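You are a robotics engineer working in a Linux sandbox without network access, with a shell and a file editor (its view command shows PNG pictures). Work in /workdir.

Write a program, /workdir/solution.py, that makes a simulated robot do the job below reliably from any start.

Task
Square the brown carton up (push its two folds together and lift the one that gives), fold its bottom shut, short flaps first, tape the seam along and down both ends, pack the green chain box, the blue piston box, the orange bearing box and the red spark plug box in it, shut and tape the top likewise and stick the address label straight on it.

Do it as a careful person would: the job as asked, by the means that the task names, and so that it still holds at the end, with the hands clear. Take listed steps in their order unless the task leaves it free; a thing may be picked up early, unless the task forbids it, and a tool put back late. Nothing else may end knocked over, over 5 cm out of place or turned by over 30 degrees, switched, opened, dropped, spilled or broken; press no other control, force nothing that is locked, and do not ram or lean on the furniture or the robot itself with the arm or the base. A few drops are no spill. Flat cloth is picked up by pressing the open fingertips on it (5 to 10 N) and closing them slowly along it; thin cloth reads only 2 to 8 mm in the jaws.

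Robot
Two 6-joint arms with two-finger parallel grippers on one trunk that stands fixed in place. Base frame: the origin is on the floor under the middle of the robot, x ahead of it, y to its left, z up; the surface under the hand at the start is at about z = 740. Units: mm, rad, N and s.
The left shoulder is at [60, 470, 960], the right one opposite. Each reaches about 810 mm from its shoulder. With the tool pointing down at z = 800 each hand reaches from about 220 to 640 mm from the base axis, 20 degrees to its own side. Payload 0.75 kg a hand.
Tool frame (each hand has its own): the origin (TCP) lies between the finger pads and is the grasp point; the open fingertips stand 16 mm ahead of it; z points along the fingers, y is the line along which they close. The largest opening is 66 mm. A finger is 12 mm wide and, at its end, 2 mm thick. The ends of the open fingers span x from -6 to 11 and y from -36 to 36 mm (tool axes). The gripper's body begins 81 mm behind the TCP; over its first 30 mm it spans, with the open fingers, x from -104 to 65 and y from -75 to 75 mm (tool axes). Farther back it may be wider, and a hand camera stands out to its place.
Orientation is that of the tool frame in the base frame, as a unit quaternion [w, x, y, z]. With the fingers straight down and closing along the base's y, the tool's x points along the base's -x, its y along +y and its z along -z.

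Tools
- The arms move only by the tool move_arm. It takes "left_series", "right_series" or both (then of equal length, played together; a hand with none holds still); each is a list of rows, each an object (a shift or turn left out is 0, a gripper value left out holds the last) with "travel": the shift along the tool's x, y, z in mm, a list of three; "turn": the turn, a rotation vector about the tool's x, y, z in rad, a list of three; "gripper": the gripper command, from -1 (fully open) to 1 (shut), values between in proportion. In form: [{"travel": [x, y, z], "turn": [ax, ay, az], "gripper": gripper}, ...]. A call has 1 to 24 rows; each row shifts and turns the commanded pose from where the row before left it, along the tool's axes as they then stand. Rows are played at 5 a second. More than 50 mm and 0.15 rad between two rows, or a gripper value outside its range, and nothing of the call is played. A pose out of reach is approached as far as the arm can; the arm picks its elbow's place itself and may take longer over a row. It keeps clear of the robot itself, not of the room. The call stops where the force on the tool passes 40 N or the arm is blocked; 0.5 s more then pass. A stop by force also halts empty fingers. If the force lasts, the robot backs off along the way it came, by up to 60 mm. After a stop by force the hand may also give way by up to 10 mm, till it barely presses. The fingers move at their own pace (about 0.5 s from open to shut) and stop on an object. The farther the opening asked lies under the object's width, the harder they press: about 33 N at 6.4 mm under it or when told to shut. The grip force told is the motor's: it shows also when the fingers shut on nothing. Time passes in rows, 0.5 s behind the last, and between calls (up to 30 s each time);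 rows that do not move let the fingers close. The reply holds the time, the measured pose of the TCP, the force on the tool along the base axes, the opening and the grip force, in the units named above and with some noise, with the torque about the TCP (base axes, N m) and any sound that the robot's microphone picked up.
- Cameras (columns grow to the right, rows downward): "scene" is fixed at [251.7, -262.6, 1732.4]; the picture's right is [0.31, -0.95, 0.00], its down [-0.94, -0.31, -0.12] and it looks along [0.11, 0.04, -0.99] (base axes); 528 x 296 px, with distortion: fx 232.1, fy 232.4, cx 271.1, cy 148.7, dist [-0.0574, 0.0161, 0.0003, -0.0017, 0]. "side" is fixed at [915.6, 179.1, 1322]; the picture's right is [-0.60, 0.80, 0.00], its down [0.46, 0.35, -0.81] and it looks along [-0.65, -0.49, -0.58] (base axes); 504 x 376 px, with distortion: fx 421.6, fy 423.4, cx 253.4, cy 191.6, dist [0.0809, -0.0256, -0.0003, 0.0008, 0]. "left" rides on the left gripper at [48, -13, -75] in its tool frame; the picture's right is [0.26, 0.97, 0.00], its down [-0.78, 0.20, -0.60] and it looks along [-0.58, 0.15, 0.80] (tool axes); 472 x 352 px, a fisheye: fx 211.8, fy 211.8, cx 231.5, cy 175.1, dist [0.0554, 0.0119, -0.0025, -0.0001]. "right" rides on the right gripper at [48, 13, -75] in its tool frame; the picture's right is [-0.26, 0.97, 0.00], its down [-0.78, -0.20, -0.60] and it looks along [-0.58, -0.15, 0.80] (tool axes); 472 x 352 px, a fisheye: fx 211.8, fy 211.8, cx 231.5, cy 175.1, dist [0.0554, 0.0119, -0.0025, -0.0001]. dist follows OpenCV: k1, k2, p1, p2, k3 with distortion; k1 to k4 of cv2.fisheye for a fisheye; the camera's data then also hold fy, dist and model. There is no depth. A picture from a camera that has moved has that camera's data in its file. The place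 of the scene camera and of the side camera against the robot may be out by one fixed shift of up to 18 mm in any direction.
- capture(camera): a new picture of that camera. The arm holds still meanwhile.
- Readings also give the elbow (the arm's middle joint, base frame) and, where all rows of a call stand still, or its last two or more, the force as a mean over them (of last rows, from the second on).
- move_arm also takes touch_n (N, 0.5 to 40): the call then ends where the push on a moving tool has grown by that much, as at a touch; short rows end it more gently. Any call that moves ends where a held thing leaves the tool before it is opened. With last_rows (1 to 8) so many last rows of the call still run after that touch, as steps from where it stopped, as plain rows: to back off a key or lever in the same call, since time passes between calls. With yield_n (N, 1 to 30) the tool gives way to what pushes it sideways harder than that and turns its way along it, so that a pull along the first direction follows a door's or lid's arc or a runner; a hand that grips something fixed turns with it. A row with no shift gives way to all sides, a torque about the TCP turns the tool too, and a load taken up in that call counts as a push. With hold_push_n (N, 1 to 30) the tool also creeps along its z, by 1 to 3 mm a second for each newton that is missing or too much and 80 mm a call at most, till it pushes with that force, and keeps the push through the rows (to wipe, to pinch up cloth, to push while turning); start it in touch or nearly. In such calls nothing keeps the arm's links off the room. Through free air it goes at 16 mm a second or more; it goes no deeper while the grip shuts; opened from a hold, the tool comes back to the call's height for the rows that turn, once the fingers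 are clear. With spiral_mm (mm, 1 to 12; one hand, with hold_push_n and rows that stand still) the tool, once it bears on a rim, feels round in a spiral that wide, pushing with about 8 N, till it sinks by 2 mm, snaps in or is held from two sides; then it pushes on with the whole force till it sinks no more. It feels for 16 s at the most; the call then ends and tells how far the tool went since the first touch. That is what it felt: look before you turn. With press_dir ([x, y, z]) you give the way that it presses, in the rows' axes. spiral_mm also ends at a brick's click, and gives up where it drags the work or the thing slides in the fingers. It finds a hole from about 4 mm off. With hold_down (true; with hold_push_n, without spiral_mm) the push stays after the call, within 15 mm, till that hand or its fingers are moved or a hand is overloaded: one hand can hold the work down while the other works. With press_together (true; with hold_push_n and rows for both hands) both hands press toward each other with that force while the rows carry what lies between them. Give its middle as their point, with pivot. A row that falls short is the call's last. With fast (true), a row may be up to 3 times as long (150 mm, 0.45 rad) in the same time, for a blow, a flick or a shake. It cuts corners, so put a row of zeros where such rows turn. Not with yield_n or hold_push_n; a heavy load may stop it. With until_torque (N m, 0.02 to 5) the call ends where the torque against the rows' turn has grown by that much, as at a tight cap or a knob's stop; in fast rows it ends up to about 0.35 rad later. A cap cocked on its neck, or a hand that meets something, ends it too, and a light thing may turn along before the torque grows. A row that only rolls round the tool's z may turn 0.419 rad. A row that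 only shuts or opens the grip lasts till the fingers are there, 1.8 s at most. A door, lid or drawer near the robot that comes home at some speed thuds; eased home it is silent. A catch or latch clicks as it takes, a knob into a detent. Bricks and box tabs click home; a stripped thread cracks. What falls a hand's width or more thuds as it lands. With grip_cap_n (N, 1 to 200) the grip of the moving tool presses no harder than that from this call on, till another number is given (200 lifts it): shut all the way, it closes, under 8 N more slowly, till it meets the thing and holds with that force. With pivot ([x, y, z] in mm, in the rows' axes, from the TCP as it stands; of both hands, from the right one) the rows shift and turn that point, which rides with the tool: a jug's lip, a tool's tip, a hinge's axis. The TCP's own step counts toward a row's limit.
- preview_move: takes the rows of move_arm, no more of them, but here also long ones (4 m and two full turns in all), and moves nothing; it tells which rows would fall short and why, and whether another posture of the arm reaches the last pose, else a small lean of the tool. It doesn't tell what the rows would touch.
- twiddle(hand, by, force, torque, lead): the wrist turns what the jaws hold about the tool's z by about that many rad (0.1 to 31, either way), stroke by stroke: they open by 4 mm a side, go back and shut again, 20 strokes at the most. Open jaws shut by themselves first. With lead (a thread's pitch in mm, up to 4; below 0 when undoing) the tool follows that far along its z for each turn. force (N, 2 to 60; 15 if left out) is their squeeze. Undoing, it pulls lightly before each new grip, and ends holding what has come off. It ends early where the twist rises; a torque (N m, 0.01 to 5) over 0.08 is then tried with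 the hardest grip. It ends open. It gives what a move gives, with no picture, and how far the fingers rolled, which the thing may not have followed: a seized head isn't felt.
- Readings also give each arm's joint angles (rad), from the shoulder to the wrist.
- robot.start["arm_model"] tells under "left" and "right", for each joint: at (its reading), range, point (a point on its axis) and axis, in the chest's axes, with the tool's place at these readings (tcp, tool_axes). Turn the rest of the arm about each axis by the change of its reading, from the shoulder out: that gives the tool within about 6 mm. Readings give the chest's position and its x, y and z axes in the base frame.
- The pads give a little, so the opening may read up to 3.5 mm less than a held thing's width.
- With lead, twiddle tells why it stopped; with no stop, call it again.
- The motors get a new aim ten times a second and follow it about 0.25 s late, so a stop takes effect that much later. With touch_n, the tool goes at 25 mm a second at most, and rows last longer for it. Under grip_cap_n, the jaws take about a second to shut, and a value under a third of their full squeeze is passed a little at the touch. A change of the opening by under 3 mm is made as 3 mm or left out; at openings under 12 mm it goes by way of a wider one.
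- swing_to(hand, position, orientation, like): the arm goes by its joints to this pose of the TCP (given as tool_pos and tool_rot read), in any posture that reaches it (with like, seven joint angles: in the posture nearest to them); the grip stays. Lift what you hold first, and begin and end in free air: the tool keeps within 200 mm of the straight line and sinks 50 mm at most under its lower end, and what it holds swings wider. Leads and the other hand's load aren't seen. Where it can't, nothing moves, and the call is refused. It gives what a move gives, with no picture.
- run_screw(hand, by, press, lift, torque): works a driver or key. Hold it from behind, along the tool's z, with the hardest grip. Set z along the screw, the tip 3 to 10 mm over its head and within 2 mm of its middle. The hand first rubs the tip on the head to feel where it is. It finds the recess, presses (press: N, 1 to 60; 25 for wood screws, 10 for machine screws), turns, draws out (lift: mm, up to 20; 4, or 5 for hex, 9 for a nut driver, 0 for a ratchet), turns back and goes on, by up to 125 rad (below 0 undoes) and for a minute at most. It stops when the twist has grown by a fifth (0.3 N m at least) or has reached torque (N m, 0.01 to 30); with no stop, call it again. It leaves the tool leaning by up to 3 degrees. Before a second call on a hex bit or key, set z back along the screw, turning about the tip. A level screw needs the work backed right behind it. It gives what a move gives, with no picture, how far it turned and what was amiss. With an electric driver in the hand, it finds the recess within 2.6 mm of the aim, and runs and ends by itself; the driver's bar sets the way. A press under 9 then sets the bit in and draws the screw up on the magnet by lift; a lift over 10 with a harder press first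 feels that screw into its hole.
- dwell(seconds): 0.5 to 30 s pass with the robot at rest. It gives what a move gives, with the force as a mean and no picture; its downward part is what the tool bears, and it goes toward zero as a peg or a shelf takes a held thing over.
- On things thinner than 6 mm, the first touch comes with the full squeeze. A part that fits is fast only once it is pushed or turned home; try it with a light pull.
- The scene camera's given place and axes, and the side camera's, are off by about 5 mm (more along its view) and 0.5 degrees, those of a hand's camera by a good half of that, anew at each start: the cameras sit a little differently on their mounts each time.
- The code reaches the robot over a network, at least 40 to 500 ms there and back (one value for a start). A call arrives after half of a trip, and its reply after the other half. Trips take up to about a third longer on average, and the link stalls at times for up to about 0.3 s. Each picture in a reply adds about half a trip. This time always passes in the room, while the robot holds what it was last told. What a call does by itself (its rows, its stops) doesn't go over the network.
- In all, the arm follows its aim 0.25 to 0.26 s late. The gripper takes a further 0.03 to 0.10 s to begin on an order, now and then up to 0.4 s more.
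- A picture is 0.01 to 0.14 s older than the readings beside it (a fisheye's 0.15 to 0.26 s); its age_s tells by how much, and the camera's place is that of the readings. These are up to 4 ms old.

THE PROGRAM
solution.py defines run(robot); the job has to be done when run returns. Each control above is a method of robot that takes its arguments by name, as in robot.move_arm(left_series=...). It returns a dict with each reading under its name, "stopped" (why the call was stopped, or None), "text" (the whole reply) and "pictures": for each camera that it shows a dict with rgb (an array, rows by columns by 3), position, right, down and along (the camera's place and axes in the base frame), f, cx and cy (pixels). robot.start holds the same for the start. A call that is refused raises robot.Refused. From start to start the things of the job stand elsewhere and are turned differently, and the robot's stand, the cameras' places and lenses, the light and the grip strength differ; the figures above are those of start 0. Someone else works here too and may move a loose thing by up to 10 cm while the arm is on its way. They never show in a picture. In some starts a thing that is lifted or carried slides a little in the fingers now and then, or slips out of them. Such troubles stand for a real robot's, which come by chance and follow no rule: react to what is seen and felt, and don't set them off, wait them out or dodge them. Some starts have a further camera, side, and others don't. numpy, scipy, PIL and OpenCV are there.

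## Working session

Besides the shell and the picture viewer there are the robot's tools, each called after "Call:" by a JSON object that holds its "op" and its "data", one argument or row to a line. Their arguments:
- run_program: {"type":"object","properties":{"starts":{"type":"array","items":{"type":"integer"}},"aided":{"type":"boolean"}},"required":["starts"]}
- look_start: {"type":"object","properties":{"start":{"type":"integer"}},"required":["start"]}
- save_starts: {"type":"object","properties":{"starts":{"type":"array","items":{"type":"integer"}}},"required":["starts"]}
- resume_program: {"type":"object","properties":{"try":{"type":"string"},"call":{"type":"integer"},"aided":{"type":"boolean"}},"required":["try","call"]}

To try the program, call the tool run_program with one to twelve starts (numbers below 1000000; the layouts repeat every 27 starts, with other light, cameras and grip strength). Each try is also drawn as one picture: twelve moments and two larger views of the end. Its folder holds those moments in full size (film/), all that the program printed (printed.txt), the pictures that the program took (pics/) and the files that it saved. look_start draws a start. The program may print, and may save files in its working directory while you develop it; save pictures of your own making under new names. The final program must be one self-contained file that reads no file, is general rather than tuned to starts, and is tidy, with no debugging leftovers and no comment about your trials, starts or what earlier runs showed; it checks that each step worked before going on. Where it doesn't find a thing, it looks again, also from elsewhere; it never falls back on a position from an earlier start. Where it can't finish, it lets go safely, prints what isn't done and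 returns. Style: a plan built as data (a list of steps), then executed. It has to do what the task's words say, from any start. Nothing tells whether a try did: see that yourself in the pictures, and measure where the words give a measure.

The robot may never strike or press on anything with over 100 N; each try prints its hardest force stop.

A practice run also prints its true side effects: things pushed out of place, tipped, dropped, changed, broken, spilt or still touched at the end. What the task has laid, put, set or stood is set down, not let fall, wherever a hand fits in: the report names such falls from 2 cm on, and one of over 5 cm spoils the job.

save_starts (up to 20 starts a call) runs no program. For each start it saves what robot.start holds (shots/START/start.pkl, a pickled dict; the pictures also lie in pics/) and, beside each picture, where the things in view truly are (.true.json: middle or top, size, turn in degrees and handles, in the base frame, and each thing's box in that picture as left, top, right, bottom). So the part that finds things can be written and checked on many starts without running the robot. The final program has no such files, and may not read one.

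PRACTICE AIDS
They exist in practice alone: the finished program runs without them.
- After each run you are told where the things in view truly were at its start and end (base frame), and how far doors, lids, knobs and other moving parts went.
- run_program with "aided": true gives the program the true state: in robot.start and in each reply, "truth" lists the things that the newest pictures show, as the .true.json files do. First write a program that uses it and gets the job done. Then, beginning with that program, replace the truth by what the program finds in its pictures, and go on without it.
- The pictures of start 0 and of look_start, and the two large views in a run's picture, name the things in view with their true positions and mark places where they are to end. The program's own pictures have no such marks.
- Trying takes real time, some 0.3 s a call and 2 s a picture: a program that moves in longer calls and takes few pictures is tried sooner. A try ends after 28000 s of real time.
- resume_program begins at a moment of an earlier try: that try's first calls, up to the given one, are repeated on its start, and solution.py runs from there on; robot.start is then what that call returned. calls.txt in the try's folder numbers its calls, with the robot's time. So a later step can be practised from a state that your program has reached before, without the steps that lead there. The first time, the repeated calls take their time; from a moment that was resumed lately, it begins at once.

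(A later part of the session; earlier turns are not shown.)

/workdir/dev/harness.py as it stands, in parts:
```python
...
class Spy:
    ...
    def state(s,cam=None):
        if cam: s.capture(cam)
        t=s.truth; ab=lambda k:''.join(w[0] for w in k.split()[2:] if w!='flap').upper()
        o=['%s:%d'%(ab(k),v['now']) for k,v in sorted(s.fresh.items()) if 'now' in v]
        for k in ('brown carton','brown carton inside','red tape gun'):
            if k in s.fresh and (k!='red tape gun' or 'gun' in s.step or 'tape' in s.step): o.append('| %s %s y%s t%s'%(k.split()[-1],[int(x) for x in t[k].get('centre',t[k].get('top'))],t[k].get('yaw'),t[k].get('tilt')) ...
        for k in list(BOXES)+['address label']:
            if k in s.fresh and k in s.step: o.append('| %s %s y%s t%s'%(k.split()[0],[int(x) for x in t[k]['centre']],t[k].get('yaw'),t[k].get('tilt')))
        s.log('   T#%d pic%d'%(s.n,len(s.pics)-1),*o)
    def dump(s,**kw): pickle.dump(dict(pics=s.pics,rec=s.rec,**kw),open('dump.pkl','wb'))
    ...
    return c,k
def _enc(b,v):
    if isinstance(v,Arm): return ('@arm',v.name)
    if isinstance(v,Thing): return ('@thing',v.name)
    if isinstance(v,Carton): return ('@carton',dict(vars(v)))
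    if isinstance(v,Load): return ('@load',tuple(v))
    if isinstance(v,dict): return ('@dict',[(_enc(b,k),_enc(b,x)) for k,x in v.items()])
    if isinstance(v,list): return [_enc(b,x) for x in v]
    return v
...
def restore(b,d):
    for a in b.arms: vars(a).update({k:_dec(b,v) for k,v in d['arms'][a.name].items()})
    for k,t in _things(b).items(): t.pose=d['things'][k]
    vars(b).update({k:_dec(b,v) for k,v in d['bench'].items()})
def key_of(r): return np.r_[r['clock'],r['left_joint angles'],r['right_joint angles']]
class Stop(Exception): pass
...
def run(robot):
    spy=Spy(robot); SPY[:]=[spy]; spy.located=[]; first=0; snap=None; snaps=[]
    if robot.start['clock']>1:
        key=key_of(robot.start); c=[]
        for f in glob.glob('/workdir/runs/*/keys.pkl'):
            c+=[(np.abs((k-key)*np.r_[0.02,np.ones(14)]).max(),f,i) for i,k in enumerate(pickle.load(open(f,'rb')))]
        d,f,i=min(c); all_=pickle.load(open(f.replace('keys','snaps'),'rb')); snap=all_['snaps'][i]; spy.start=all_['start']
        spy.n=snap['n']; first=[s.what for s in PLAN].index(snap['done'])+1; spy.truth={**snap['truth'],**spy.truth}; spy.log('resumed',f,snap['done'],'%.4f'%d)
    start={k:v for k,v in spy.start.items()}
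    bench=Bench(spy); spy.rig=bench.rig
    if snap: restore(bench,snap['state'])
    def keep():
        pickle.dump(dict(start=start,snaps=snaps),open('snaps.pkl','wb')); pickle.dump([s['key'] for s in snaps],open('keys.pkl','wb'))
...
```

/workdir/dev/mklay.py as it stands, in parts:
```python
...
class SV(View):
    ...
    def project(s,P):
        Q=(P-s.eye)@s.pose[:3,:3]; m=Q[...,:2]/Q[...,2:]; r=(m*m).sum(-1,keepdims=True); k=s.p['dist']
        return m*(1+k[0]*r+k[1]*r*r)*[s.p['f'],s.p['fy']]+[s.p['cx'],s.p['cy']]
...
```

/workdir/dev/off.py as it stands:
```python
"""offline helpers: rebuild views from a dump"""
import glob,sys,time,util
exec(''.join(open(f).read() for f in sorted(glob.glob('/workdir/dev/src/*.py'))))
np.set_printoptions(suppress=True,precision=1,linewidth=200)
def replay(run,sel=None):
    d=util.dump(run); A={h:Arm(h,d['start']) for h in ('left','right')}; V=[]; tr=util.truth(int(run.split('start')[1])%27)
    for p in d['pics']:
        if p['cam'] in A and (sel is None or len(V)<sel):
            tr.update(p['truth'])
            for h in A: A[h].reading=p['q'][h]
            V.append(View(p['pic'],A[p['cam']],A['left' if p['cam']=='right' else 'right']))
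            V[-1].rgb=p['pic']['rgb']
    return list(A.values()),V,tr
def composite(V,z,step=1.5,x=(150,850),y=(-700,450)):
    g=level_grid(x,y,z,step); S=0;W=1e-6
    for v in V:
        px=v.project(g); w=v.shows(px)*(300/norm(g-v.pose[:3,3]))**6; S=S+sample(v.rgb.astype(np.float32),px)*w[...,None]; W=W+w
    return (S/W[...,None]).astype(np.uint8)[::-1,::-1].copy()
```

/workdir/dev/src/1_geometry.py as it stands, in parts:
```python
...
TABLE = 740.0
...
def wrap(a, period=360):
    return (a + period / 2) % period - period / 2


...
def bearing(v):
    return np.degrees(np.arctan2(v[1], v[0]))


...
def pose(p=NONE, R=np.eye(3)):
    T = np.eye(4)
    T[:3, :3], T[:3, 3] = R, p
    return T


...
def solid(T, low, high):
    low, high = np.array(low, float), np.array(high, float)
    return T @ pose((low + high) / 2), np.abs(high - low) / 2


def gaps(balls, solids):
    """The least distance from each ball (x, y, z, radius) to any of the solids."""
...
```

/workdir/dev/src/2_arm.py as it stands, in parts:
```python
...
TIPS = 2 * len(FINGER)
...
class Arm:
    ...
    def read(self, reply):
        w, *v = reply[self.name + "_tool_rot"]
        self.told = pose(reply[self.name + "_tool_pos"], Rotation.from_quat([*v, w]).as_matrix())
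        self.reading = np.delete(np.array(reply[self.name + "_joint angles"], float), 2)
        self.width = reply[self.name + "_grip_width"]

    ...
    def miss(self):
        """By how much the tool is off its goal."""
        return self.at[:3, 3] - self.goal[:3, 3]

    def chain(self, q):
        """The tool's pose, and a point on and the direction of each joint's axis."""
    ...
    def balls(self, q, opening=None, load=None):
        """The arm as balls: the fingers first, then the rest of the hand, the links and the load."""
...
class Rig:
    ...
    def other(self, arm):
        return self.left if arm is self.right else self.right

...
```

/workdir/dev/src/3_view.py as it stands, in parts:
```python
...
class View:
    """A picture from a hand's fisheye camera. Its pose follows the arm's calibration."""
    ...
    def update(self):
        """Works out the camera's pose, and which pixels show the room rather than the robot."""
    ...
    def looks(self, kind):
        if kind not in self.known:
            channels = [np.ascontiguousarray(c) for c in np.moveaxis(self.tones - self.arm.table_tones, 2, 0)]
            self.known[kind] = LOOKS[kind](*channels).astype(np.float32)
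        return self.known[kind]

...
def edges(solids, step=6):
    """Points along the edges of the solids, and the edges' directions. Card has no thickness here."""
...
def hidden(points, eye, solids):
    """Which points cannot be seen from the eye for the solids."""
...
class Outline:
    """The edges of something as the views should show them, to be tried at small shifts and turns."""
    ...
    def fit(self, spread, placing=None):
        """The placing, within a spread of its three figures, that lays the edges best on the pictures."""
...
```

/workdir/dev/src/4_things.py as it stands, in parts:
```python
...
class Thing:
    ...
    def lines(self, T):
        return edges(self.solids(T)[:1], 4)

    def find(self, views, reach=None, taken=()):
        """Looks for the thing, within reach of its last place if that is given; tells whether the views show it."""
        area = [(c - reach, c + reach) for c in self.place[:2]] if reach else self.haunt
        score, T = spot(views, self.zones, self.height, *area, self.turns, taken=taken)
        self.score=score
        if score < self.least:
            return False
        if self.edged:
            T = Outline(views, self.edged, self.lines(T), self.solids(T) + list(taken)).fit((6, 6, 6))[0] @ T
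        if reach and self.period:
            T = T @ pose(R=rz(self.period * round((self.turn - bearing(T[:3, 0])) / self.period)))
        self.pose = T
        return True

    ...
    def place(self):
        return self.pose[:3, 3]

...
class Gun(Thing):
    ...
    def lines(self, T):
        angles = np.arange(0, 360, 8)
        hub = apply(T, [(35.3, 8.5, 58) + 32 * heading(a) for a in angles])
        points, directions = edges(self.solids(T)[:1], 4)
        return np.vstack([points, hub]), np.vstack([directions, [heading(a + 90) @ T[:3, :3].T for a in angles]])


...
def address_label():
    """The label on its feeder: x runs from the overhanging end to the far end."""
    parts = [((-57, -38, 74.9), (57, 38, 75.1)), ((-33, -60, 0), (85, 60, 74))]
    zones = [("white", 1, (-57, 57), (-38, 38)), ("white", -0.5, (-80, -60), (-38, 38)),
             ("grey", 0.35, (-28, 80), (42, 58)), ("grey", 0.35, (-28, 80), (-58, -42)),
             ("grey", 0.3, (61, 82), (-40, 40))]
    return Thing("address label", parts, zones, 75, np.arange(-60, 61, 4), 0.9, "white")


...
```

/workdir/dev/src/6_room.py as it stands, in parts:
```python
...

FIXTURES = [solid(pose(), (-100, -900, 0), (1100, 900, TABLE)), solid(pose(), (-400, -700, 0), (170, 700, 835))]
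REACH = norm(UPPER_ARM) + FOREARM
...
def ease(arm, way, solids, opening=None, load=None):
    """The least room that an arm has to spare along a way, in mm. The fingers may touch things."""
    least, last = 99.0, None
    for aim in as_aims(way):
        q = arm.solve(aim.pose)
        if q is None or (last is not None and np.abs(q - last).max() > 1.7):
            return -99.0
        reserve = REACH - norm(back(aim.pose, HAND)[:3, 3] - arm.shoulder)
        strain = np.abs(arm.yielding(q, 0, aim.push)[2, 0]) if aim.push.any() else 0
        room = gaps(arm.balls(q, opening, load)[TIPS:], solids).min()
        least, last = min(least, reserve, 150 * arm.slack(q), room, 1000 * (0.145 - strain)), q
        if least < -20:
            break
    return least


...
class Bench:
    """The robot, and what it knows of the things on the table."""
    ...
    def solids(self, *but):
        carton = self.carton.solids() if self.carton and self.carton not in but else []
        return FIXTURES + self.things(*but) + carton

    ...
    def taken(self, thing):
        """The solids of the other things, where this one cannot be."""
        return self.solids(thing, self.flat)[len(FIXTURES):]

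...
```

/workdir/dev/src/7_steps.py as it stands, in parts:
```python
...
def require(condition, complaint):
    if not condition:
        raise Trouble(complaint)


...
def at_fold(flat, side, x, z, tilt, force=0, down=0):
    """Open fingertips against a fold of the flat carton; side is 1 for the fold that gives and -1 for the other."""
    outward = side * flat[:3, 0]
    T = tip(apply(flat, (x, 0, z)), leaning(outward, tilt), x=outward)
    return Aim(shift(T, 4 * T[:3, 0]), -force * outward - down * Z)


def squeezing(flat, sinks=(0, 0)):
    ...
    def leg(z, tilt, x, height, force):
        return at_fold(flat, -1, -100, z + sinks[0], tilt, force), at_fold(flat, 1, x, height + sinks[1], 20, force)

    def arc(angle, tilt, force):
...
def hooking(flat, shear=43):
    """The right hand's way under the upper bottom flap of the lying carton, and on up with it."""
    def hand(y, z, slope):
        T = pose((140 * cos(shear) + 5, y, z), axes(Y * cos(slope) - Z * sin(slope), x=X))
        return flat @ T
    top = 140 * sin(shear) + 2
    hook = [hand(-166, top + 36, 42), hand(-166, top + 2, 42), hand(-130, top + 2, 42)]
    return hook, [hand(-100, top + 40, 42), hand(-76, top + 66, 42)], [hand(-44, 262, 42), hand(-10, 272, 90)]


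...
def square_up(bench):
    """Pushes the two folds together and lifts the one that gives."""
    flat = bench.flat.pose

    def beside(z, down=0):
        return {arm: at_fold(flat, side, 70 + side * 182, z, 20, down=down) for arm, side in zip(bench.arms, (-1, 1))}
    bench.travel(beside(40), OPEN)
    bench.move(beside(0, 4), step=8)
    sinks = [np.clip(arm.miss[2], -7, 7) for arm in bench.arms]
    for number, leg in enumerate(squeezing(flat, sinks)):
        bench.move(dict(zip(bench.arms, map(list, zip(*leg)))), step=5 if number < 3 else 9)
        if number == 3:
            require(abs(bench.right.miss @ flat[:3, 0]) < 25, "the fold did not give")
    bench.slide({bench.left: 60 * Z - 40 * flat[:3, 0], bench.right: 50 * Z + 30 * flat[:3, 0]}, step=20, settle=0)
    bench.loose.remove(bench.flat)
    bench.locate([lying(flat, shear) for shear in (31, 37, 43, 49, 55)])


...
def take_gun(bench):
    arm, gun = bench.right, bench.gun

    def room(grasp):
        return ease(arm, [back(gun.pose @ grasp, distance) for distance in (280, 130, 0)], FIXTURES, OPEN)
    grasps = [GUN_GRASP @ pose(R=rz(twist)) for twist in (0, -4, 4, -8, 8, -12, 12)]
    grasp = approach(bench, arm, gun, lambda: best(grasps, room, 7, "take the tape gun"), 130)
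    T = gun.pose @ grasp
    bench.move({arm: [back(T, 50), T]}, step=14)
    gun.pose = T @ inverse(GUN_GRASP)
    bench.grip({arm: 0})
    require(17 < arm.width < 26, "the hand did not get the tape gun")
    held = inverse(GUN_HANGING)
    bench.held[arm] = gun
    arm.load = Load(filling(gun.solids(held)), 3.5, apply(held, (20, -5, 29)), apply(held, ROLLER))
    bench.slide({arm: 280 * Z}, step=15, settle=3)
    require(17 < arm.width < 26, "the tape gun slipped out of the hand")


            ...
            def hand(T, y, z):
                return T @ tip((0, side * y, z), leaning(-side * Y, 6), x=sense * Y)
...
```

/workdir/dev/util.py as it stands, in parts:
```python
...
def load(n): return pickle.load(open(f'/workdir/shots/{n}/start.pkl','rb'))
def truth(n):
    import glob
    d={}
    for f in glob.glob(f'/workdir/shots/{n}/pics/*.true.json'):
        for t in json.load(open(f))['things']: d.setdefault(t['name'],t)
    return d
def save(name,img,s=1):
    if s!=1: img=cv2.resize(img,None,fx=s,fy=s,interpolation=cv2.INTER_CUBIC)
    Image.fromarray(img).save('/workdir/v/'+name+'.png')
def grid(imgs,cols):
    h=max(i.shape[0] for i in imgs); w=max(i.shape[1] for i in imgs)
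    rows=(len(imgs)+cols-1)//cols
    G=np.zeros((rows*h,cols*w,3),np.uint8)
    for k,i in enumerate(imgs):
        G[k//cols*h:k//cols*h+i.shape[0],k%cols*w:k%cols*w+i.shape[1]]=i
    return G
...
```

```bash
cd /workdir; for s in 19 13 3; do sed -n '/== clear/,$p' runs/050_start$s/log.txt | cut -c1-200; done
```

```text
== clear a place to work (2 min)
   T#21 pic13 BB:0 BT:0 BW:178 FB:0 FT:0 LT:0 LW:2 | carton [405, -80, 742] y-90.0 t0 | inside [360, -80, 813] y-90.0 tNone
   -> resume at 22
== bring the flat carton within reach (2 min)
#23 53s L [386 -68 903] e[ 3 -1  0] w66.0 R [ 358 -225  906] e[1 0 3] w66.0
   find flat carton True 0.78 [404. -79.] -90 err [-1.2  1.1] 0.0
   T#26 pic16 BB:0 BT:0 BW:178 FB:0 FT:0 LB:0 LT:0 LW:2 | carton [405, -80, 742] y-90.0 t0 | inside [360, -80, 813] y-90.0 tNone
   -> resume at 27
== square the carton up (2 min)
#28 62s L [406  32 782] e[ 2 -5  4] w66.0 R [ 404 -329  779] e[0 5 0] w66.0
#29 65s L [405  36 744] e[ 1 -1  6] p[ 0  0 -4] w66.0 R [ 404 -330  745] e[1 4 6] p[ 0  0 -4] w66.0
#30 67s L [406  24 750] e[ 2 -1  3] w66.0 R [ 404 -320  751] e[ 0  3 -2] w66.0
#31 69s L [369 -14 757] e[-35 -39  10] p[  0 -20   0] w66.0 R [ 392 -286  756] e[-12  36   3] p[ 0 20  0] w66.0
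#32 72s L [369 -15 758] e[-34 -39  10] p[  0 -20   0] w66.0 R [ 394 -282  788] e[-9 37  3] p[ 0 20  0] w66.0
#33 74s L [382  -6 758] e[-21 -31  10] p[  0 -12   0] w66.0 R [ 395 -267  833] e[-8 22  2] p[ 0 12  0] w66.0
#34 79s L [396   9 757] e[ -8 -15   8] p[ 0 -5  0] w66.0 R [ 397 -173  885] e[-7 10  4] p[0 5 0] w66.0
#35 82s L [397  11 757] e[ -6 -13   8] w66.0 R [ 403 -270  881] e[-1  3  1] w66.0
#36 84s L [405  62 806] e[ 1 -2 -3] w66.0 R [ 403 -300  928] e[-1  2 -2] w66.0
#37 88s L [340 -48 940] e[ 3  1 -5] w66.0 R [ 317 -207  947] e[ 1 -1  2] w66.0
   locate [ 529. -102.  801.] y-88 shear 55 short 0 long 0 k0.31 0.5s err [  4. -14.   0.] 0.5
   T#39 pic18 BB:0 BT:0 BW:178 FB:0 FT:0 LB:0 LT:0 LW:2 | carton [402, -50, 742] y-89.0 t0 | inside [358, -51, 813] y-89.0 tNone
   T#40 pic19 BB:0 BT:0 BW:178 FB:0 FT:0 LB:0 LT:0 LW:2 | carton [402, -50, 742] y-89.0 t0 | inside [358, -51, 813] y-89.0 tNone
   -> resume at 41
== stand it on its top flaps (3 min)
#42 98s L [ 321  327 1025] e[ 1 -2  1] w66.0 R [ 257 -154  915] e[ 2 -1  3] w66.0
#43 99s L [ 321  328 1025] e[ 1 -2  1] w66.0 R [ 257 -154  916] e[2 0 4] w66.0
#44 103s R [ 345 -150  912] e[0 1 0] w66.0
#45 105s R [ 346 -149  913] e[1 2 1] w0.0
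#46 107s R [ 376 -151  990] e[-1 -2 -1] w0.0
!! TROUBLE Trouble('the hand did not get the flap') ['stand_up:require(1 < arm.width < 5, "the hand did not get t']
   T#47 pic20 BB:0 BT:0 BW:178 FB:0 FT:0 LB:0 LT:0 LW:2 | carton [402, -50, 742] y-89.0 t0 | inside [358, -51, 813] y-89.0 tNone
== clear a place to work (1 min)
#21 43s L [250 -31 851] e[ 1 -2  1] w66.0
   find red spark plug box True 1.53 [247. -30.] 157 err [1.4 1. ] -0.1
#23 45s L [250 -31 792] e[ 2 -1  2] w45.9
#24 47s L [249 -30 745] e[1 0 0] w45.9
#25 48s L [250 -31 745] e[ 2 -1  0] w22.8
#26 50s L [249 -28 799] e[ 1  2 -6] w22.8
#27 52s L [310 178 790] e[ 0 -2  0] w22.8
#28 54s L [311 176 746] e[ 1 -3  1] w22.8
#29 56s L [311 176 746] e[ 1 -4  1] w45.9
#30 58s L [310 179 814] e[ 0 -1  0] w45.9
#31 61s L [449 -17 856] e[1 1 0] w66.0
   find blue piston box True 1.38 [462. -25.] 70 err [-17.4   8.5] -1.1
#33 63s L [430 -10 851] e[ 2  2 -6] w66.0
   find blue piston box True 1.33 [458. -22.] 70 err [-21.4  10.6] -1.1
#35 64s L [444 -18 802] e[ 1 -1  2] w66.0
#36 66s L [460 -24 759] e[ 2 -1  1] w66.0
#37 67s L [460 -25 760] e[ 3 -3  2] w53.4
#38 69s L [455 -20 812] e[ 2  0 -5] w53.4
#39 71s L [485  15 797] e[-5 -5 -8] w53.4
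#40 72s L [488  16 761] e[-2 -4  1] w53.4
#41 74s L [485  13 761] e[-5 -7  1] w66.0
#42 76s L [467  26 823] e[ 0  0 -2] w66.0
   T#43 pic16 BT:0 BW:178 FB:0 FT:0 LB:0 LT:0 LW:2 | carton [347, -207, 742] y-85.0 t0 | inside [303, -210, 813] y-85.0 tNone
   -> resume at 44
== bring the flat carton within reach (3 min)
#45 80s L [ 294 -161  866] e[ 1  2 -7] w66.0 R [ 295 -339  904] e[2 1 2] w66.0
   find flat carton True 0.82 [ 350. -210.] -86 err [ 3.5 -3. ] -0.5
   T#48 pic19 BB:0 BT:0 BW:178 FB:0 FT:0 LB:0 LT:0 LW:2 | carton [347, -207, 742] y-85.0 t0 | inside [303, -210, 813] y-85.0 tNone
   -> resume at 49
== square the carton up (3 min)
#50 88s L [344 -96 781] e[ 2 -2  2] w66.0 R [ 373 -460  780] e[3 5 1] w66.0
#51 90s L [342 -94 744] e[0 1 5] p[ 0  0 -4] w66.0 R [ 373 -461  745] e[3 3 6] p[ 0  0 -4] w64.9
#52 91s L [ 346 -107  749] e[ 4 -1  3] w66.0 R [ 372 -449  753] e[2 4 0] w66.0
#53 93s L [ 306 -133  754] e[-36 -26   7] p[  2 -20   0] w66.0 R [ 367 -422  756] e[-2 30  4] p[-2 20  0] w66.0
#54 95s L [ 306 -134  755] e[-36 -26   7] p[  2 -20   0] w66.0 R [ 362 -418  784] e[-6 31 -1] p[-2 20  0] w66.0
#55 98s L [ 319 -127  756] e[-23 -21   8] p[  1 -12   0] w66.0 R [ 366 -401  833] e[-1 19  2] p[-1 12  0] w66.0
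#56 102s L [ 334 -118  756] e[ -9 -10   8] p[ 0 -5  0] w66.0 R [ 357 -306  883] e[-1  8  2] p[0 5 0] w66.0
#57 104s L [ 340 -114  757] e[-3 -6  8] w66.0 R [ 367 -401  881] e[1 2 2] w66.0
#58 106s L [340 -69 808] e[ 0 -2 -1] w66.0 R [ 368 -431  930] e[0 2 0] w66.0
#59 110s L [ 293 -154  923] e[ 4  0 -1] w66.0 R [ 256 -334  947] e[ 1 -1  3] w66.0
   locate [ 473. -227.  801.] y-87 shear 55 short 0 long 0 k0.29 0.5s err [ 8. -5.  0.] -1.0
   T#61 pic21 BB:0 BT:0 BW:178 FB:0 FT:0 LB:0 LT:0 LW:2 | carton [341, -187, 742] y-86.0 t0 | inside [296, -190, 813] y-86.0 tNone
   T#62 pic22 BB:0 BT:0 BW:178 FB:0 FT:0 LB:0 LT:0 LW:2 | carton [341, -187, 742] y-86.0 t0 | inside [296, -190, 813] y-86.0 tNone
   -> resume at 63
== stand it on its top flaps (4 min)
#64 117s L [ 320  330 1026] e[-1  1  2] w66.0 R [ 204 -287  913] e[ 3 -2  0] w66.0
#65 118s L [ 318  332 1026] e[-2  2  2] w66.0 R [ 204 -287  913] e[ 3 -2  0] w66.0
#66 120s R [ 204 -286  860] e[0 0 0] w66.0 right hand out of reach, approached as far as the arm can: row 6 (row 6: the arm would meet the robot's body; short by 11.0 mm and 0.0 rad)
!! TROUBLE Trouble('a move ended early (out of reach)') ['stand_up:bench.move({arm: hook + rise}, step=13)', 'move:self.play(paths, grips, settle)', 'play:self.send({arm: track[first:first + 25] for a
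   T#67 pic23 BB:0 BT:0 BW:178 FB:0 FT:0 LB:0 LT:0 LW:2 | carton [341, -187, 742] y-86.0 t0 | inside [296, -190, 813] y-86.0 tNone
== clear a place to work (2 min)
   T#21 pic13 BB:0 BT:0 BW:178 FB:0 FT:0 LB:0 LT:0 LW:2 | carton [539, -138, 742] y-88.0 t0 | inside [494, -140, 813] y-88.0 tNone
   -> resume at 22
== bring the flat carton within reach (2 min)
#23 42s L [ 493 -102  883] e[ 3 -2  2] w66.0 R [ 474 -265  902] e[-1  1 -1] w66.0
   find flat carton True 0.75 [ 542. -140.] -88 err [ 2.6 -1.7] -0.1
#26 51s L [ 323  327 1024] e[ 3 -3  0] w66.0 R [ 545 -236  783] e[0 3 0] w66.0
#27 52s R [ 544 -237  753] e[-1  2  5] p[ 0  0 -8] w66.0
#28 57s R [ 432 -227  753] e[11 -7  5] p[ 0  0 -8] w65.3
#29 59s R [ 420 -219  794] e[-1  0 -4] w66.0
#30 63s L [ 379 -118  898] e[4 1 2] w66.0 R [ 365 -263  897] e[0 4 1] w66.0
   find flat carton True 0.79 [ 439. -123.] -98 err [4.6 1.5] -1.5
   T#33 pic18 BB:0 BT:0 BW:178 FB:0 FT:0 LB:0 LT:0 LW:2 | carton [434, -125, 742] y-97.0 t0 | inside [389, -119, 813] y-97.0 tNone
   -> resume at 34
== square the carton up (3 min)
#35 71s L [457 -13 782] e[ 1 -4  4] w66.0 R [ 401 -370  779] e[0 6 0] w66.0
#36 73s L [454  -9 742] e[-1 -1  4] p[ 0  0 -4] w64.9 R [ 402 -370  743] e[1 6 4] p[ 0  0 -4] w66.0
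#37 75s L [458 -21 748] e[4 0 3] w66.0 R [ 402 -360  749] e[-1  4 -2] w66.0
#38 76s L [397 -73 755] e[-56 -51  10] p[ -3 -20   0] w66.0 R [ 397 -329  754] e[-5 35  3] p[ 3 20  0] w66.0
#39 78s L [397 -73 756] e[-56 -52  10] p[ -3 -20   0] w66.0 R [ 398 -325  786] e[-5 36  3] p[ 3 20  0] w66.0
#40 81s L [418 -56 753] e[-35 -35   7] p[ -2 -12   0] w66.0 R [ 403 -310  830] e[-4 22  1] p[ 2 12  0] w66.0
#41 85s L [430 -49 756] e[-23 -27   9] p[-1 -5  0] w66.0 R [ 420 -215  881] e[-3 11  2] p[1 5 0] w66.0
#42 88s L [442 -39 755] e[-11 -17   8] w66.0 R [ 411 -313  877] e[ 1  2 -1] w66.0
#43 89s L [459  14 796] e[  0  -4 -10] w66.0 R [ 407 -343  927] e[ 1  1 -1] w66.0
#44 93s L [367 -84 931] e[  4   2 -13] w66.0 R [ 337 -239  945] e[ 1 -1  0] w66.0
   locate [ 552. -195.  801.] y-99 shear 55 short 0 long 0 k0.28 0.6s err [-18. -61.   0.] -2.1
   T#46 pic20 BB:0 BT:0 BW:178 FB:0 FT:0 LB:0 LT:0 LW:2 RT:0 | carton [456, -74, 742] y-97.0 t0 | inside [412, -69, 813] y-97.0 tNone
   T#47 pic21 BB:0 BT:0 BW:178 FB:0 FT:0 LB:0 LT:0 LW:2 RT:0 | carton [456, -74, 742] y-97.0 t0 | inside [412, -69, 813] y-97.0 tNone
   -> resume at 48
== stand it on its top flaps (4 min)
#49 100s L [ 322  329 1025] e[ 2 -1  1] w66.0 R [ 277 -194  914] e[4 1 2] w66.0
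#50 101s L [ 322  329 1024] e[2 0 0] w66.0 R [ 277 -193  915] e[4 1 3] w66.0
#51 105s R [ 363 -208  912] e[1 1 0] w66.0
#52 106s R [ 364 -209  912] e[2 0 0] w0.0
#53 108s R [ 393 -214  990] e[ 0  0 -2] w0.0
!! TROUBLE Trouble('the hand did not get the flap') ['stand_up:require(1 < arm.width < 5, "the hand did not get t']
   T#54 pic22 BB:0 BT:0 BW:178 FB:0 FT:0 LB:0 LT:0 LW:2 RT:0 | carton [456, -74, 742] y-97.0 t0 | inside [412, -69, 813] y-97.0 tNone
```

```bash
cd /workdir; head -22 runs/018_start19/log.txt | cut -c1-190; grep -n -B2 -A28 "def go" runs/017_start19/solution.py | cut -c1-200 | tail -34
```

```text
#32 58s/23 move R tip [ 319 -187  898] e[0 2 2] F[ 0 -1 -3] w6.0
#33 61s/26 move R tip [ 372 -190  989] e[ 0 -1  0] F[ 0  1 -8] w2.4
   pic0  BB:-1 BT:0 BW:130 FB:0 LB:0 LW:49 RB:0 RT:0 RW:49 | carton [378, -93, 831] y-91.0 t41 | inside [392, -93, 914] y-91.0 tNone
#35 64s/34 move R tip [ 401 -191  993] e[ 1 -2 -1] F[-9 -7 -5] w2.4
   pic1  BB:-2 BT:0 BW:136 FB:0 LB:0 LW:43 RB:0 RT:0 RW:43 | carton [301, -83, 877] y-90.0 t87 | inside [370, -82, 925] y-90.0 tNone
#37 66s/40 move R tip [ 424 -191  971] e[ 3 -2 17] F[-6 -6 17] w2.7
   pic2  BB:3 BT:3 BW:136 FB:0 LB:0 LW:43 RB:0 RT:0 RW:43 | carton [317, -83, 867] y-90.0 t94 | inside [392, -83, 907] y-90.0 tNone
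#39 68s/45 move R tip [ 432 -191  969] e[11 -3 25] F[ 9  4 28] w2.7
   pic3  BB:7 BT:5 BW:136 FB:0 LB:0 LW:43 RB:-3 RT:-2 RW:43 | carton [325, -83, 870] y-90.0 t96 | inside [401, -83, 907] y-90.0 tNone
#41 71s/49 move R tip [ 421 -192  942] e[ 1 -3 -2] F[2 0 6] w66.0
   pic4  BB:0 BT:1 BW:136 FB:0 LB:0 LW:44 RB:-1 RT:-1 RW:44 | carton [316, -79, 861] y-92.0 t90 | inside [387, -82, 906] y-92.0 tNone
#43 73s/52 move R tip [ 422 -190 1023] e[ 2 -1 -1] F[-1 -3 -5] w66.0
   pic5  BB:0 BW:136 FB:0 LB:0 LT:0 LW:44 RB:-1 RW:44 | carton [316, -79, 861] y-92.0 t90 | inside [387, -82, 906] y-92.0 tNone
12-    C=[P(G(a)+Z*z-v*d,e,s) for a,e,z,d in ((35,45,10,80),(55,60,20,130),(75,77,20,180),(90,90,15,215),(90,90,0,215))]
13-    return A,B,C
14:def go(b):
15-    b.move(left=shift(b.goal('left'),Z*200-u*120),right=shift(b.goal('right'),Z*120+u*20))
16-    A,B,C=paths(1)
17-    b.swing('right',A[0],A+B+C); b.move(right=A[1:],step=15); b.move(right=B,step=15); b.state('side')
18-    b.grip('right',1); b.state('side')
19-    b.move(right=C[:2],step=20); b.state('side')
20-    b.move(right=C[2:-1],step=20); b.state('side')
21-    b.move(right=C[-1],step=8); b.state('side'); b.cap('right')
22-run=runner(go,start=19,resume=('012_start19',27))
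23-if __name__=='__main__':
24-    for s in (1,-1): A,B,C=paths(s); print(best('right',A+B+C),[T[:3,3].round() for T in A+B+C])
```

```bash
cd /workdir/dev; cat >> off.py <<'E'
import re
def bench_of(run,step=None):
    """Bench as it was at the end (or after a step) of a run, and its views"""
    import pickle
    H=open('/workdir/dev/harness.py').read(); exec(H[H.index('def _enc'):H.index('def key_of')],globals())
    run=run if run.startswith('/') else '/workdir/runs/'+run
    d=util.dump(run)
    class R: start=d['start']; Refused=Exception
    b=Bench(R); st=d['state']
    if step: st=[s for s in pickle.load(open(run+'/snaps.pkl','rb'))['snaps'] if step in s['done']][0]['state']
    restore(b,st); b.d=d
    def view(n):
        p=[p for p in d['pics'] if p['n']==n][0]; keep=[(a.reading,a.opening) for a in b.arms]
        for a in b.arms: a.reading=p['q'][a.name]; a.opening=p['w'][a.name]
        a=getattr(b,p['cam']); v=View(p['pic'],a,b.rig.other(a)); v.rgb=p['pic']['rgb']; v.truth=p['truth']
        for a,k in zip(b.arms,keep): a.reading,a.opening=k
        return v
    b.view=view
    return b
def draw(v,solids,col=(0,255,0),img=None,lines=None):
    img=v.rgb.copy() if img is None else img
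    P=(lines or edges(solids,4))[0]; P=P[~hidden(P,v.eye,solids)]
    for x,y in v.project(P):
        if 0<=x<img.shape[1] and 0<=y<img.shape[0]: img[int(y+.5)%img.shape[0],int(x+.5)%img.shape[1]]=col
    return img
E
cat > t5.py <<'E'
from off import *
b=bench_of('050_start13','find'); box=b.boxes['blue piston box']; ims=[]
for n in (32,34):
    v=b.view(n); t=v.truth[box.name]; old=box.pose
    T,k=Outline([v],'foreign',box.lines(old),box.solids(old)+b.taken(box)).fit((14,14,8)); T=T@old
    print(T[:2,3]-t['centre'][:2],wrap(bearing(T[:3,0])-t['yaw'],90),k)
    ims+=[draw(v,box.solids(T)),np.dstack([(v.looks('foreign')*255).astype(np.uint8)]*3)]
util.save('a',util.grid(ims,2))
b=bench_of('050_start13'); a=b.right; B=a.balls(a.reading); g=gaps(B,FIXTURES[1:]); print(B[g.argmin()],g.min(),g.argmin(),a.chain(a.reading)[1][2:4])
E
python t5.py
```

```text
[1.3 2.1] 0.030666666666661513 0.5036278652025847
[2.  2.6] 0.3816666666666606 0.4960247693592499
[ 177.  -278.6  837.3    3. ] 4.346311101489363 0 [array([  55.7, -435.6, 1264. ]), array([  37.9, -293. , 1000.6])]
```

View /workdir/v/a.png

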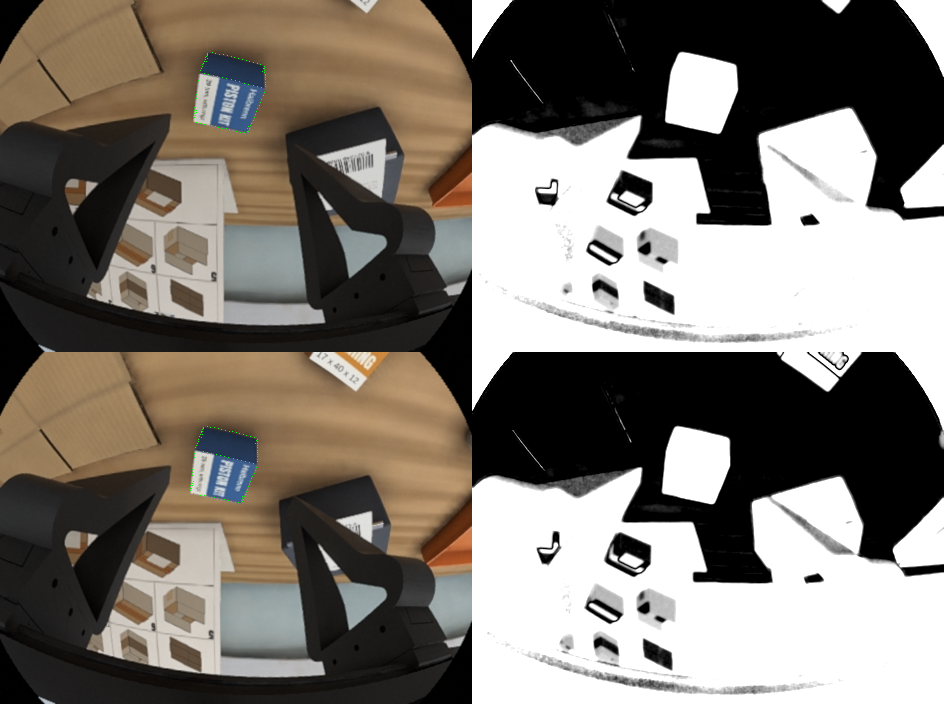

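```bash
cd /workdir; cat runs/012_start19/log.txt | cut -c1-170 | head -30; cat runs/012_start19/solution.py | cut -c1-220 | tail -26
```

```text
#19 34s/65 move R tip [ 409 -291  832] e[4 0 7] F[ -3 -14   1] w66.0 L tip [403  22 742] e[-2 -2  0] F[8 2 1] w66.0
   pic0  BB:0 BT:0 BW:140 FB:0 FT:0 LB:0 LT:0 LW:39 RT:0 | carton [402, -81, 742] y-90.0 t0 | inside [357, -81, 814] y-90.0 tNone
#21 37s/74 move L tip [405  22 747] e[ 0 -1  4] F[1 5 8] w66.0 R tip [ 410 -255  862] e[ 5 -1  6] F[ 0 -7 -1] w65.7
   pic1  BB:0 BT:0 BW:119 FB:0 FT:0 LB:0 LT:0 LW:60 RT:0 | carton [403, -79, 744] y-91.0 t2 | inside [358, -81, 816] y-91.0 tNone
#23 41s/83 move R tip [ 409 -178  885] e[ 4  5 11] F[-5 -7  7] w65.4
   pic2  BB:0 BT:0 BW:86 FB:1 FT:0 LB:0 LT:0 LW:93 RT:0 | carton [403, -80, 746] y-91.0 t2 | inside [357, -82, 817] y-91.0 tNone
#25 43s/88 move L tip [405  22 746] e[0 0 3] F[-2  3  8] w66.0 R tip [ 412 -182  885] e[ 7  2 10] F[-2 -3  9] w66.0
   pic3  BB:0 BT:0 BW:87 FB:1 FT:0 LB:0 LT:0 LW:92 RT:0 | carton [403, -80, 745] y-91.0 t2 | inside [358, -82, 817] y-91.0 tNone
#27 47s/96 move R tip [ 406 -254  870] e[1 0 1] F[ 9  4 -3] w66.0
   pic4  BB:0 BT:0 BW:137 FB:1 FT:0 LB:0 LT:0 LW:43 RT:0 | carton [404, -79, 744] y-91.0 t1 | inside [359, -81, 816] y-91.0 tNone
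   pic5  BB:0 BT:0 BW:137 FB:0 LB:0 LT:0 LW:43 RT:0 RW:43 | carton [404, -80, 744] y-91.0 t1 | inside [359, -81, 816] y-91.0 tNone
#31 56s/112 move L tip [406  25 771] e[1 0 0] F[ 2 -2  3] w66.0
#32 60s/116 move R tip [ 404 -173  862] e[-1 -1  0] F[2 1 4] w66.0
   pic6  BB:0 BT:0 BW:137 FB:0 LB:0 LT:0 LW:42 RT:0 RW:42 | carton [405, -80, 742] y-91.0 t0 | inside [360, -80, 813] y-91.0 tNone
#34 62s/120 move R tip [ 402 -246  864] e[-3 -2  0] F[ 8  5 -2] w66.0
   pic7  BB:0 BT:0 BW:137 FB:0 LB:0 LT:0 LW:42 RT:0 RW:42 | carton [405, -80, 742] y-91.0 t0 | inside [360, -80, 813] y-91.0 tNone
#36 66s/125 move R tip [ 404 -148  860] e[-1 -1 -3] F[2 1 4] w66.0
   pic8  BB:0 BT:0 BW:137 FB:0 LB:0 LT:0 LW:42 RT:0 RW:42 | carton [405, -80, 742] y-91.0 t0 | inside [360, -80, 813] y-91.0 tNone
#38 69s/129 move R tip [ 405 -244  865] e[0 0 2] F[ 9  4 -4] w66.0
   pic9  BB:0 BT:0 BW:137 FB:0 LB:0 LT:0 LW:42 RT:0 RW:42 | carton [405, -80, 742] y-91.0 t0 | inside [360, -80, 813] y-91.0 tNone
#40 74s/135 move R tip [ 406 -123  863] e[1 1 1] F[-8 -5  2] w66.0
   pic10  BB:0 BT:0 BW:137 FB:0 LB:0 LT:0 LW:42 RT:0 RW:42 | carton [405, -80, 742] y-91.0 t0 | inside [360, -80, 813] y-91.0 tNone
#42 77s/140 move R tip [ 406 -246  865] e[ 0 -2  1] F[ 9  4 -2] w66.0
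   pic11  BB:0 BT:0 BW:137 FB:0 LB:0 LT:0 LW:42 RT:0 RW:42 | carton [405, -80, 742] y-91.0 t0 | inside [360, -80, 813] y-91.0 tNone
   pic12  BB:0 BT:0 BW:137 FB:0 LB:0 LT:0 LW:42 RB:0 RT:0 | carton [405, -80, 742] y-91.0 t0 | inside [360, -80, 813] y-91.0 tNone
import sys; sys.path.insert(0,'/workdir/dev')
from bot import *
def go(b):
    u=-Y; o=np.array([405,-80,740.])
    def corner(a,h,t,s):
        T=tip(o+u*a+Z*h,s*u*np.sin(t)-Z*np.cos(t),x=-s*u); return shift(T,4*T[:3,0])
    L=lambda a,h,t=D(18):corner(a,h,t,1)
    R=lambda a,h,t=D(20):corner(a,h,t,-1)
    arc=lambda th:R(100+140*np.cos(D(th)),140*np.sin(D(th))-4)
    b.move(right=[arc(22),arc(30),arc(40)],push={'left':u*12,'right':-u*12},step=8,hold=1); b.state()
    b.move(right=[arc(50),arc(60)],left=[L(-100,5,D(32)),L(-100,6,D(45))],push={'left':u*5,'right':-u*5},step=8,hold=1); b.state()
    b.move(right=[arc(75),arc(90)],step=8,hold=1); b.state()
    b.move(push={'left':u*0,'right':u*0},hold=1); b.state()
    b.move(right=R(170,130),step=8); b.state(); b.take(b.robot.dwell(seconds=5)); b.state('side')
    b.move(left=L(-104,35,D(65)),step=8,hold=1)
    for th in (95,105,115):
        b.move(right=[R(110,125),R(100+140*np.cos(D(th)),125,D(35))],step=10,hold=1); b.state()
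        b.move(right=R(160,125),step=15); b.state()
    b.state('side')
run=runner(go,start=19,resume=('011_start19',18))
```

```bash
cd /workdir; cat runs/011_start19/log.txt | cut -c1-170 | head -12; cat runs/011_start19/solution.py | cut -c1-220 | sed -n '3,20p'
```

```text
#4 10s/7 move L tip [404  30 759] e[-1 -2  1] F[-8 10  2] w66.0 R tip [ 402 -336  755] e[-3 -2 -3] F[-3 -2  2] w66.0
#5 12s/8 move L tip [406  29 745] e[ 0 -3  2] F[-6  7  4] w66.0 R tip [ 401 -335  746] e[-4 -1 -2] F[-5 -1  5] w66.0
#6 14s/10 move L tip [406  23 744] e[1 0 1] F[-9 11  4] w66.0 R tip [ 407 -322  747] e[2 1 0] F[-7 -2  4] w66.0
#9 17s/15 move L tip [404  22 744] e[-1 -2  1] F[-6 14  4] w66.0 R tip [ 407 -322  747] e[2 2 0] F[-6 -8  4] w66.0
#10 18s/17 move L tip [404  22 744] e[-1 -1  1] F[-6 21  2] w66.0 R tip [ 406 -321  747] e[1 3 0] F[ -6 -15   3] w66.0
#11 20s/19 move R tip [ 408 -321  760] e[3 3 1] F[  3 -12  -7] w66.0
   pic2  BW:178 FB:0 LB:0 LT:0 LW:2 RB:0 RT:0 RW:2 | carton [404, -79, 746] y-90.0 t2 | inside [360, -77, 817] y-90.0 tNone | gun [439, -456, 769] y10.0 t0
#13 23s/23 move R tip [ 407 -320  747] e[ 2  3 -1] F[ -7 -13   5] w66.0
#14 24s/24 move L tip [404  23 743] e[-1 -1  0] F[-4 15  4] w66.0 R tip [ 407 -320  747] e[ 2  3 -1] F[ -8 -11   5] w66.0
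#15 26s/26 move L tip [403  22 743] e[-2 -2  0] F[ 4 14  2] w66.0 R tip [ 407 -320  747] e[ 2  3 -1] F[ -5 -19   5] w66.0
#16 28s/28 move R tip [ 409 -320  762] e[3 4 2] F[  5 -17  -7] w66.0
   pic3  BW:172 FB:0 LB:0 LT:0 LW:7 RB:0 RT:0 RW:7 | carton [404, -79, 742] y-90.0 t0 | inside [359, -79, 814] y-90.0 tNone | gun [439, -456, 769] y10.0 t0
def go(b):
    u=-Y; o=np.array([405,-80,740.])
    # leading corner (tool x=-4) placed at a,h
    def corner(a,h,t,s):
        T=tip(o+u*a+Z*h,s*u*np.sin(t)-Z*np.cos(t),x=-s*u); return shift(T,4*T[:3,0])
    L=lambda a,h,t=D(18):corner(a,h,t,1)
    R=lambda a,h,t=D(20):corner(a,h,t,-1)
    b.move(left=L(-108,20),right=R(250,20))
    b.move(left=L(-108,4),right=R(250,9),step=4,hold=1)
    b.move(left=L(-100,4),right=R(240,9),step=4,hold=1); b.cap('left'); b.cap('right')
    for f in (14,20,26):
        b.move(push={'left':u*f/2,'right':-u*f/2}); b.move(push={'left':u*f,'right':-u*f},hold=2)
        b.move(right=R(240,21),step=3,hold=1); b.state()
        if b.truth['brown carton back wall']['now']<175: break
        b.move(right=R(240,9),step=3,hold=1)
    b.move(right=R(237,40),step=3,hold=1); b.state()
    b.move(push={'left':u*4,'right':-u*4},hold=2); b.state()
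run=runner(go,start=19,resume=('007_start19',3))
```

```bash
cd /workdir/dev; python - <<'E'
p='src/7_steps.py'; s=open(p).read()
s=s.replace('''        return at_fold(flat, -1, -100, z + sinks[0], tilt, force), at_fold(flat, 1, x, height + sinks[1], 20, force)
''','''        return (at_fold(flat, -1, -100, z + sinks[0], tilt, force, force / 8),
                at_fold(flat, 1, x, height + sinks[1], 20, force))
''')
s=s.replace("sinks = [np.clip(arm.miss[2], -7, 7) for arm in bench.arms]","sinks = [np.clip(arm.miss[2] - 4.5, -7, 7) for arm in bench.arms]")
s=s.replace('''        if number == 3:
            require(abs(bench.right.miss @ flat[:3, 0]) < 25, "the fold did not give")
''','''        if number == 1:
            require((bench.left.miss - bench.right.miss) @ flat[:3, 0] < 22, "the fingertips slid over a fold")
''')
s=s.replace("hook = [hand(-166, top + 36, 42), hand(-166, top + 2, 42), hand(-130, top + 2, 42)]","hook = [hand(-150, top + 36, 42), hand(-150, top + 2, 42), hand(-130, top + 2, 42)]")
open(p,'w').write(s)
p='src/6_room.py'; s=open(p).read()
s=s.replace('''        room = gaps(arm.balls(q, opening, load)[TIPS:], solids).min()
''','''        balls = arm.balls(q, opening, load)
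        room = min(gaps(balls[TIPS:], solids).min(), gaps(balls, [STAND]).min() - 5)
''')
s=s.replace("FIXTURES = [solid(pose(), (-100, -900, 0), (1100, 900, TABLE)), solid(pose(), (-400, -700, 0), (170, 700, 835))]",
"STAND = solid(pose(), (-400, -700, 0), (170, 700, 835))\nFIXTURES = [solid(pose(), (-100, -900, 0), (1100, 900, TABLE)), STAND]")
open(p,'w').write(s)
p='src/4_things.py'; s=open(p).read()
s=s.replace('''            T = Outline(views, self.edged, self.lines(T), self.solids(T) + list(taken)).fit((6, 6, 6))[0] @ T
''','''            guesses = [T, self.pose] if reach else [T]
            fits = [Outline(views, self.edged, self.lines(G), self.solids(G) + list(taken)).fit((12, 12, 8))
                    for G in guesses]
            T = max([(contrast, placing @ G) for (placing, contrast), G in zip(fits, guesses)], key=lambda f: f[0])[1]
''')
open(p,'w').write(s)
E
cat > t2.py <<'E'
from off import *
import sys
for run in sys.argv[1:]:
    b=bench_of(run); V=[b.view(p['n']) for p in b.d['pics'][:12]]; tr={}
    for v in V: tr.update(v.truth)
    o=[]
    for th in [b.gun,b.label,b.flat,*b.boxes.values()]:
        k,dy={'tape gun':('red tape gun',0),'flat carton':('brown carton',0),'address label':('address label',90)}.get(th.name,(th.name,0))
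        if k in tr:
            th.find(V,taken=[]); t=tr[k]; o.append('%s %s %.1f'%(th.name[:3],(th.place[:2]-t['centre'][:2]).round().astype(int),wrap(th.turn-t['yaw']-dy,th.period or 360)))
    print(run,*o)
E
export OMP_NUM_THREADS=1; python t2.py 049_start19 049_start13 049_start8 & python t2.py 049_start7 049_start17 049_start3; wait; ./build
```

```text
049_start19 tap [3 1] 1.7 add [ 5 -2] -0.2 fla [ 6 -2] -0.4 gre [ 4 -2] 0.0 blu [ 6 -1] 0.7 ora [ 6 -2] -0.8 red [6 0] 1.2
049_start13 tap [-2  5] 1.0 add [2 0] -0.2 fla [-1  0] 0.4 gre [1 0] -0.1 blu [1 1] -1.0 ora [2 0] -0.1 red [1 0] -0.1
049_start8 tap [-2 -3] 0.4 add [ 7 -8] -0.5 fla [ 1 -7] 0.1 gre [ 6 -5] -1.3 blu [ 7 -5] -0.6 ora [ 6 -7] -1.0 red [ 8 -4] -0.6
049_start7 tap [6 6] 2.7 add [3 4] 0.4 fla [1 2] 1.4 gre [4 4] 0.6 blu [5 3] 0.5 ora [4 4] 1.3 red [3 2] 0.4
049_start17 tap [7 2] -0.1 add [3 3] 0.8 fla [ 3 -1] 0.9 gre [4 1] 0.4 blu [ 2 -1] 0.0 ora [4 0] 0.9 red [5 2] 1.0
049_start3 tap [2 1] 2.5 add [3 1] 0.0 fla [0 0] 0.4 gre [3 0] 0.4 blu [3 1] -0.3 ora [ 3 -1] -4.7 red [3 0] 1.3
1910 solution.py
```

Call:
{"op": "resume_program", "data": {
  "try": "050_start19",
  "call": 27,
  "aided": true
}}

```text
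start 19: the program ran to its end; ended at 103 s after 19 calls; force stops 0; side effects: none; picture: runs/051_start19/film.png
truly, at the start (base frame, mm): brown carton middle [405.0, -80.0, 742.0], turned -90.0 degrees; green chain box middle [299.0, 87.0, 751.0], turned -84.0 degrees; brown carton inside top [360.0, -80.0, 813.0], turned -90.0 degrees; blue piston box middle [319.0, 219.0, 761.0], turned 156.0 degrees; orange bearing box middle [482.0, 279.0, 750.0], turned -90.0 degrees; red spark plug box middle [361.0, 304.0, 752.0], turned 171.0 degrees; address label middle [550.0, 220.0, 815.0], turned -90.0 degrees; brown carton left bottom flap middle [323.0, -50.0, 748.0], turned to 0.0 degrees (shut 90.0, open 0.0); brown carton front bottom flap middle [319.0, -80.0, 742.0], turned to 0.0 degrees (shut 90.0, open 0.0); brown carton left wall middle [405.0, -50.0, 748.0], turned to 2.0 degrees (shut 90.0, open 0.0); brown carton back bottom flap middle [319.0, -220.0, 751.0], turned to 0.0 degrees (shut 90.0, open 0.0); brown carton left top flap middle [487.0, -50.0, 748.0], turned to 0.0 degrees (shut 90.0, open 0.0); brown carton back wall middle [405.0, -220.0, 751.0], turned to 178.0 degrees (shut 90.0, open 0.0); brown carton front top flap middle [491.0, -80.0, 742.0], turned to 0.0 degrees (shut 90.0, open 0.0); brown carton back top flap middle [491.0, -220.0, 751.0], turned to 0.0 degrees (shut 90.0, open 0.0); label feeder middle [576.0, 220.0, 777.0], turned -90.0 degrees
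truly, at the end (base frame, mm): brown carton middle [405.0, -75.0, 742.0], turned -90.0 degrees; green chain box middle [299.0, 87.0, 751.0], turned -84.0 degrees; brown carton inside top [361.0, -76.0, 813.0], turned -90.0 degrees; blue piston box middle [319.0, 219.0, 761.0], turned 156.0 degrees; orange bearing box middle [482.0, 279.0, 750.0], turned -90.0 degrees; red spark plug box middle [361.0, 304.0, 752.0], turned 171.0 degrees; address label middle [550.0, 220.0, 815.0], turned -90.0 degrees; brown carton back bottom flap middle [320.0, -185.0, 834.0], turned to 0.0 degrees (shut 90.0, open 0.0); brown carton right bottom flap middle [324.0, -231.0, 786.0], turned to -0.0 degrees (shut 90.0, open 0.0); brown carton back wall middle [406.0, -184.0, 834.0], turned to 141.0 degrees (shut 90.0, open 0.0); brown carton front bottom flap middle [319.0, -76.0, 742.0], turned to 0.8 degrees (shut 90.0, open 0.0); brown carton right wall middle [407.0, -231.0, 786.0], turned to 39.0 degrees (shut 90.0, open 0.0); brown carton left bottom flap middle [322.0, -29.0, 789.0], turned to 0.0 degrees (shut 90.0, open 0.0); brown carton left wall middle [405.0, -28.0, 789.0], turned to 39.0 degrees (shut 90.0, open 0.0); brown carton back top flap middle [492.0, -183.0, 834.0], turned to 0.0 degrees (shut 90.0, open 0.0); brown carton right top flap middle [489.0, -230.0, 786.0], turned to -0.0 degrees (shut 90.0, open 0.0)
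truly, parts that move: brown carton left bottom flap turns from 90 (shut) to 0 (open) degrees: 0 at the start, 0 to 0 on the way, 0 at the end; brown carton front bottom flap turns from 90 (shut) to 0 (open) degrees: 0 at the start, 0 to 0.8 on the way, 0.8 at the end; brown carton left wall turns from 90 (shut) to 0 (open) degrees: 2 at the start, 2 to 93.9 on the way, 39 at the end; brown carton back bottom flap turns from 90 (shut) to 0 (open) degrees: 0 at the start, 0 to 0 on the way, 0 at the end; brown carton left top flap turns from 90 (shut) to 0 (open) degrees: 0 at the start, 0 to 0 on the way, 0 at the end; brown carton back wall turns from 90 (shut) to 0 (open) degrees: 178 at the start, 86.1 to 178 on the way, 141 at the end; brown carton front top flap turns from 90 (shut) to 0 (open) degrees: 0 at the start, 0 to 0.4 on the way, 0.4 at the end; brown carton back top flap turns from 90 (shut) to 0 (open) degrees: 0 at the start, 0 to 0 on the way, 0 at the end
```

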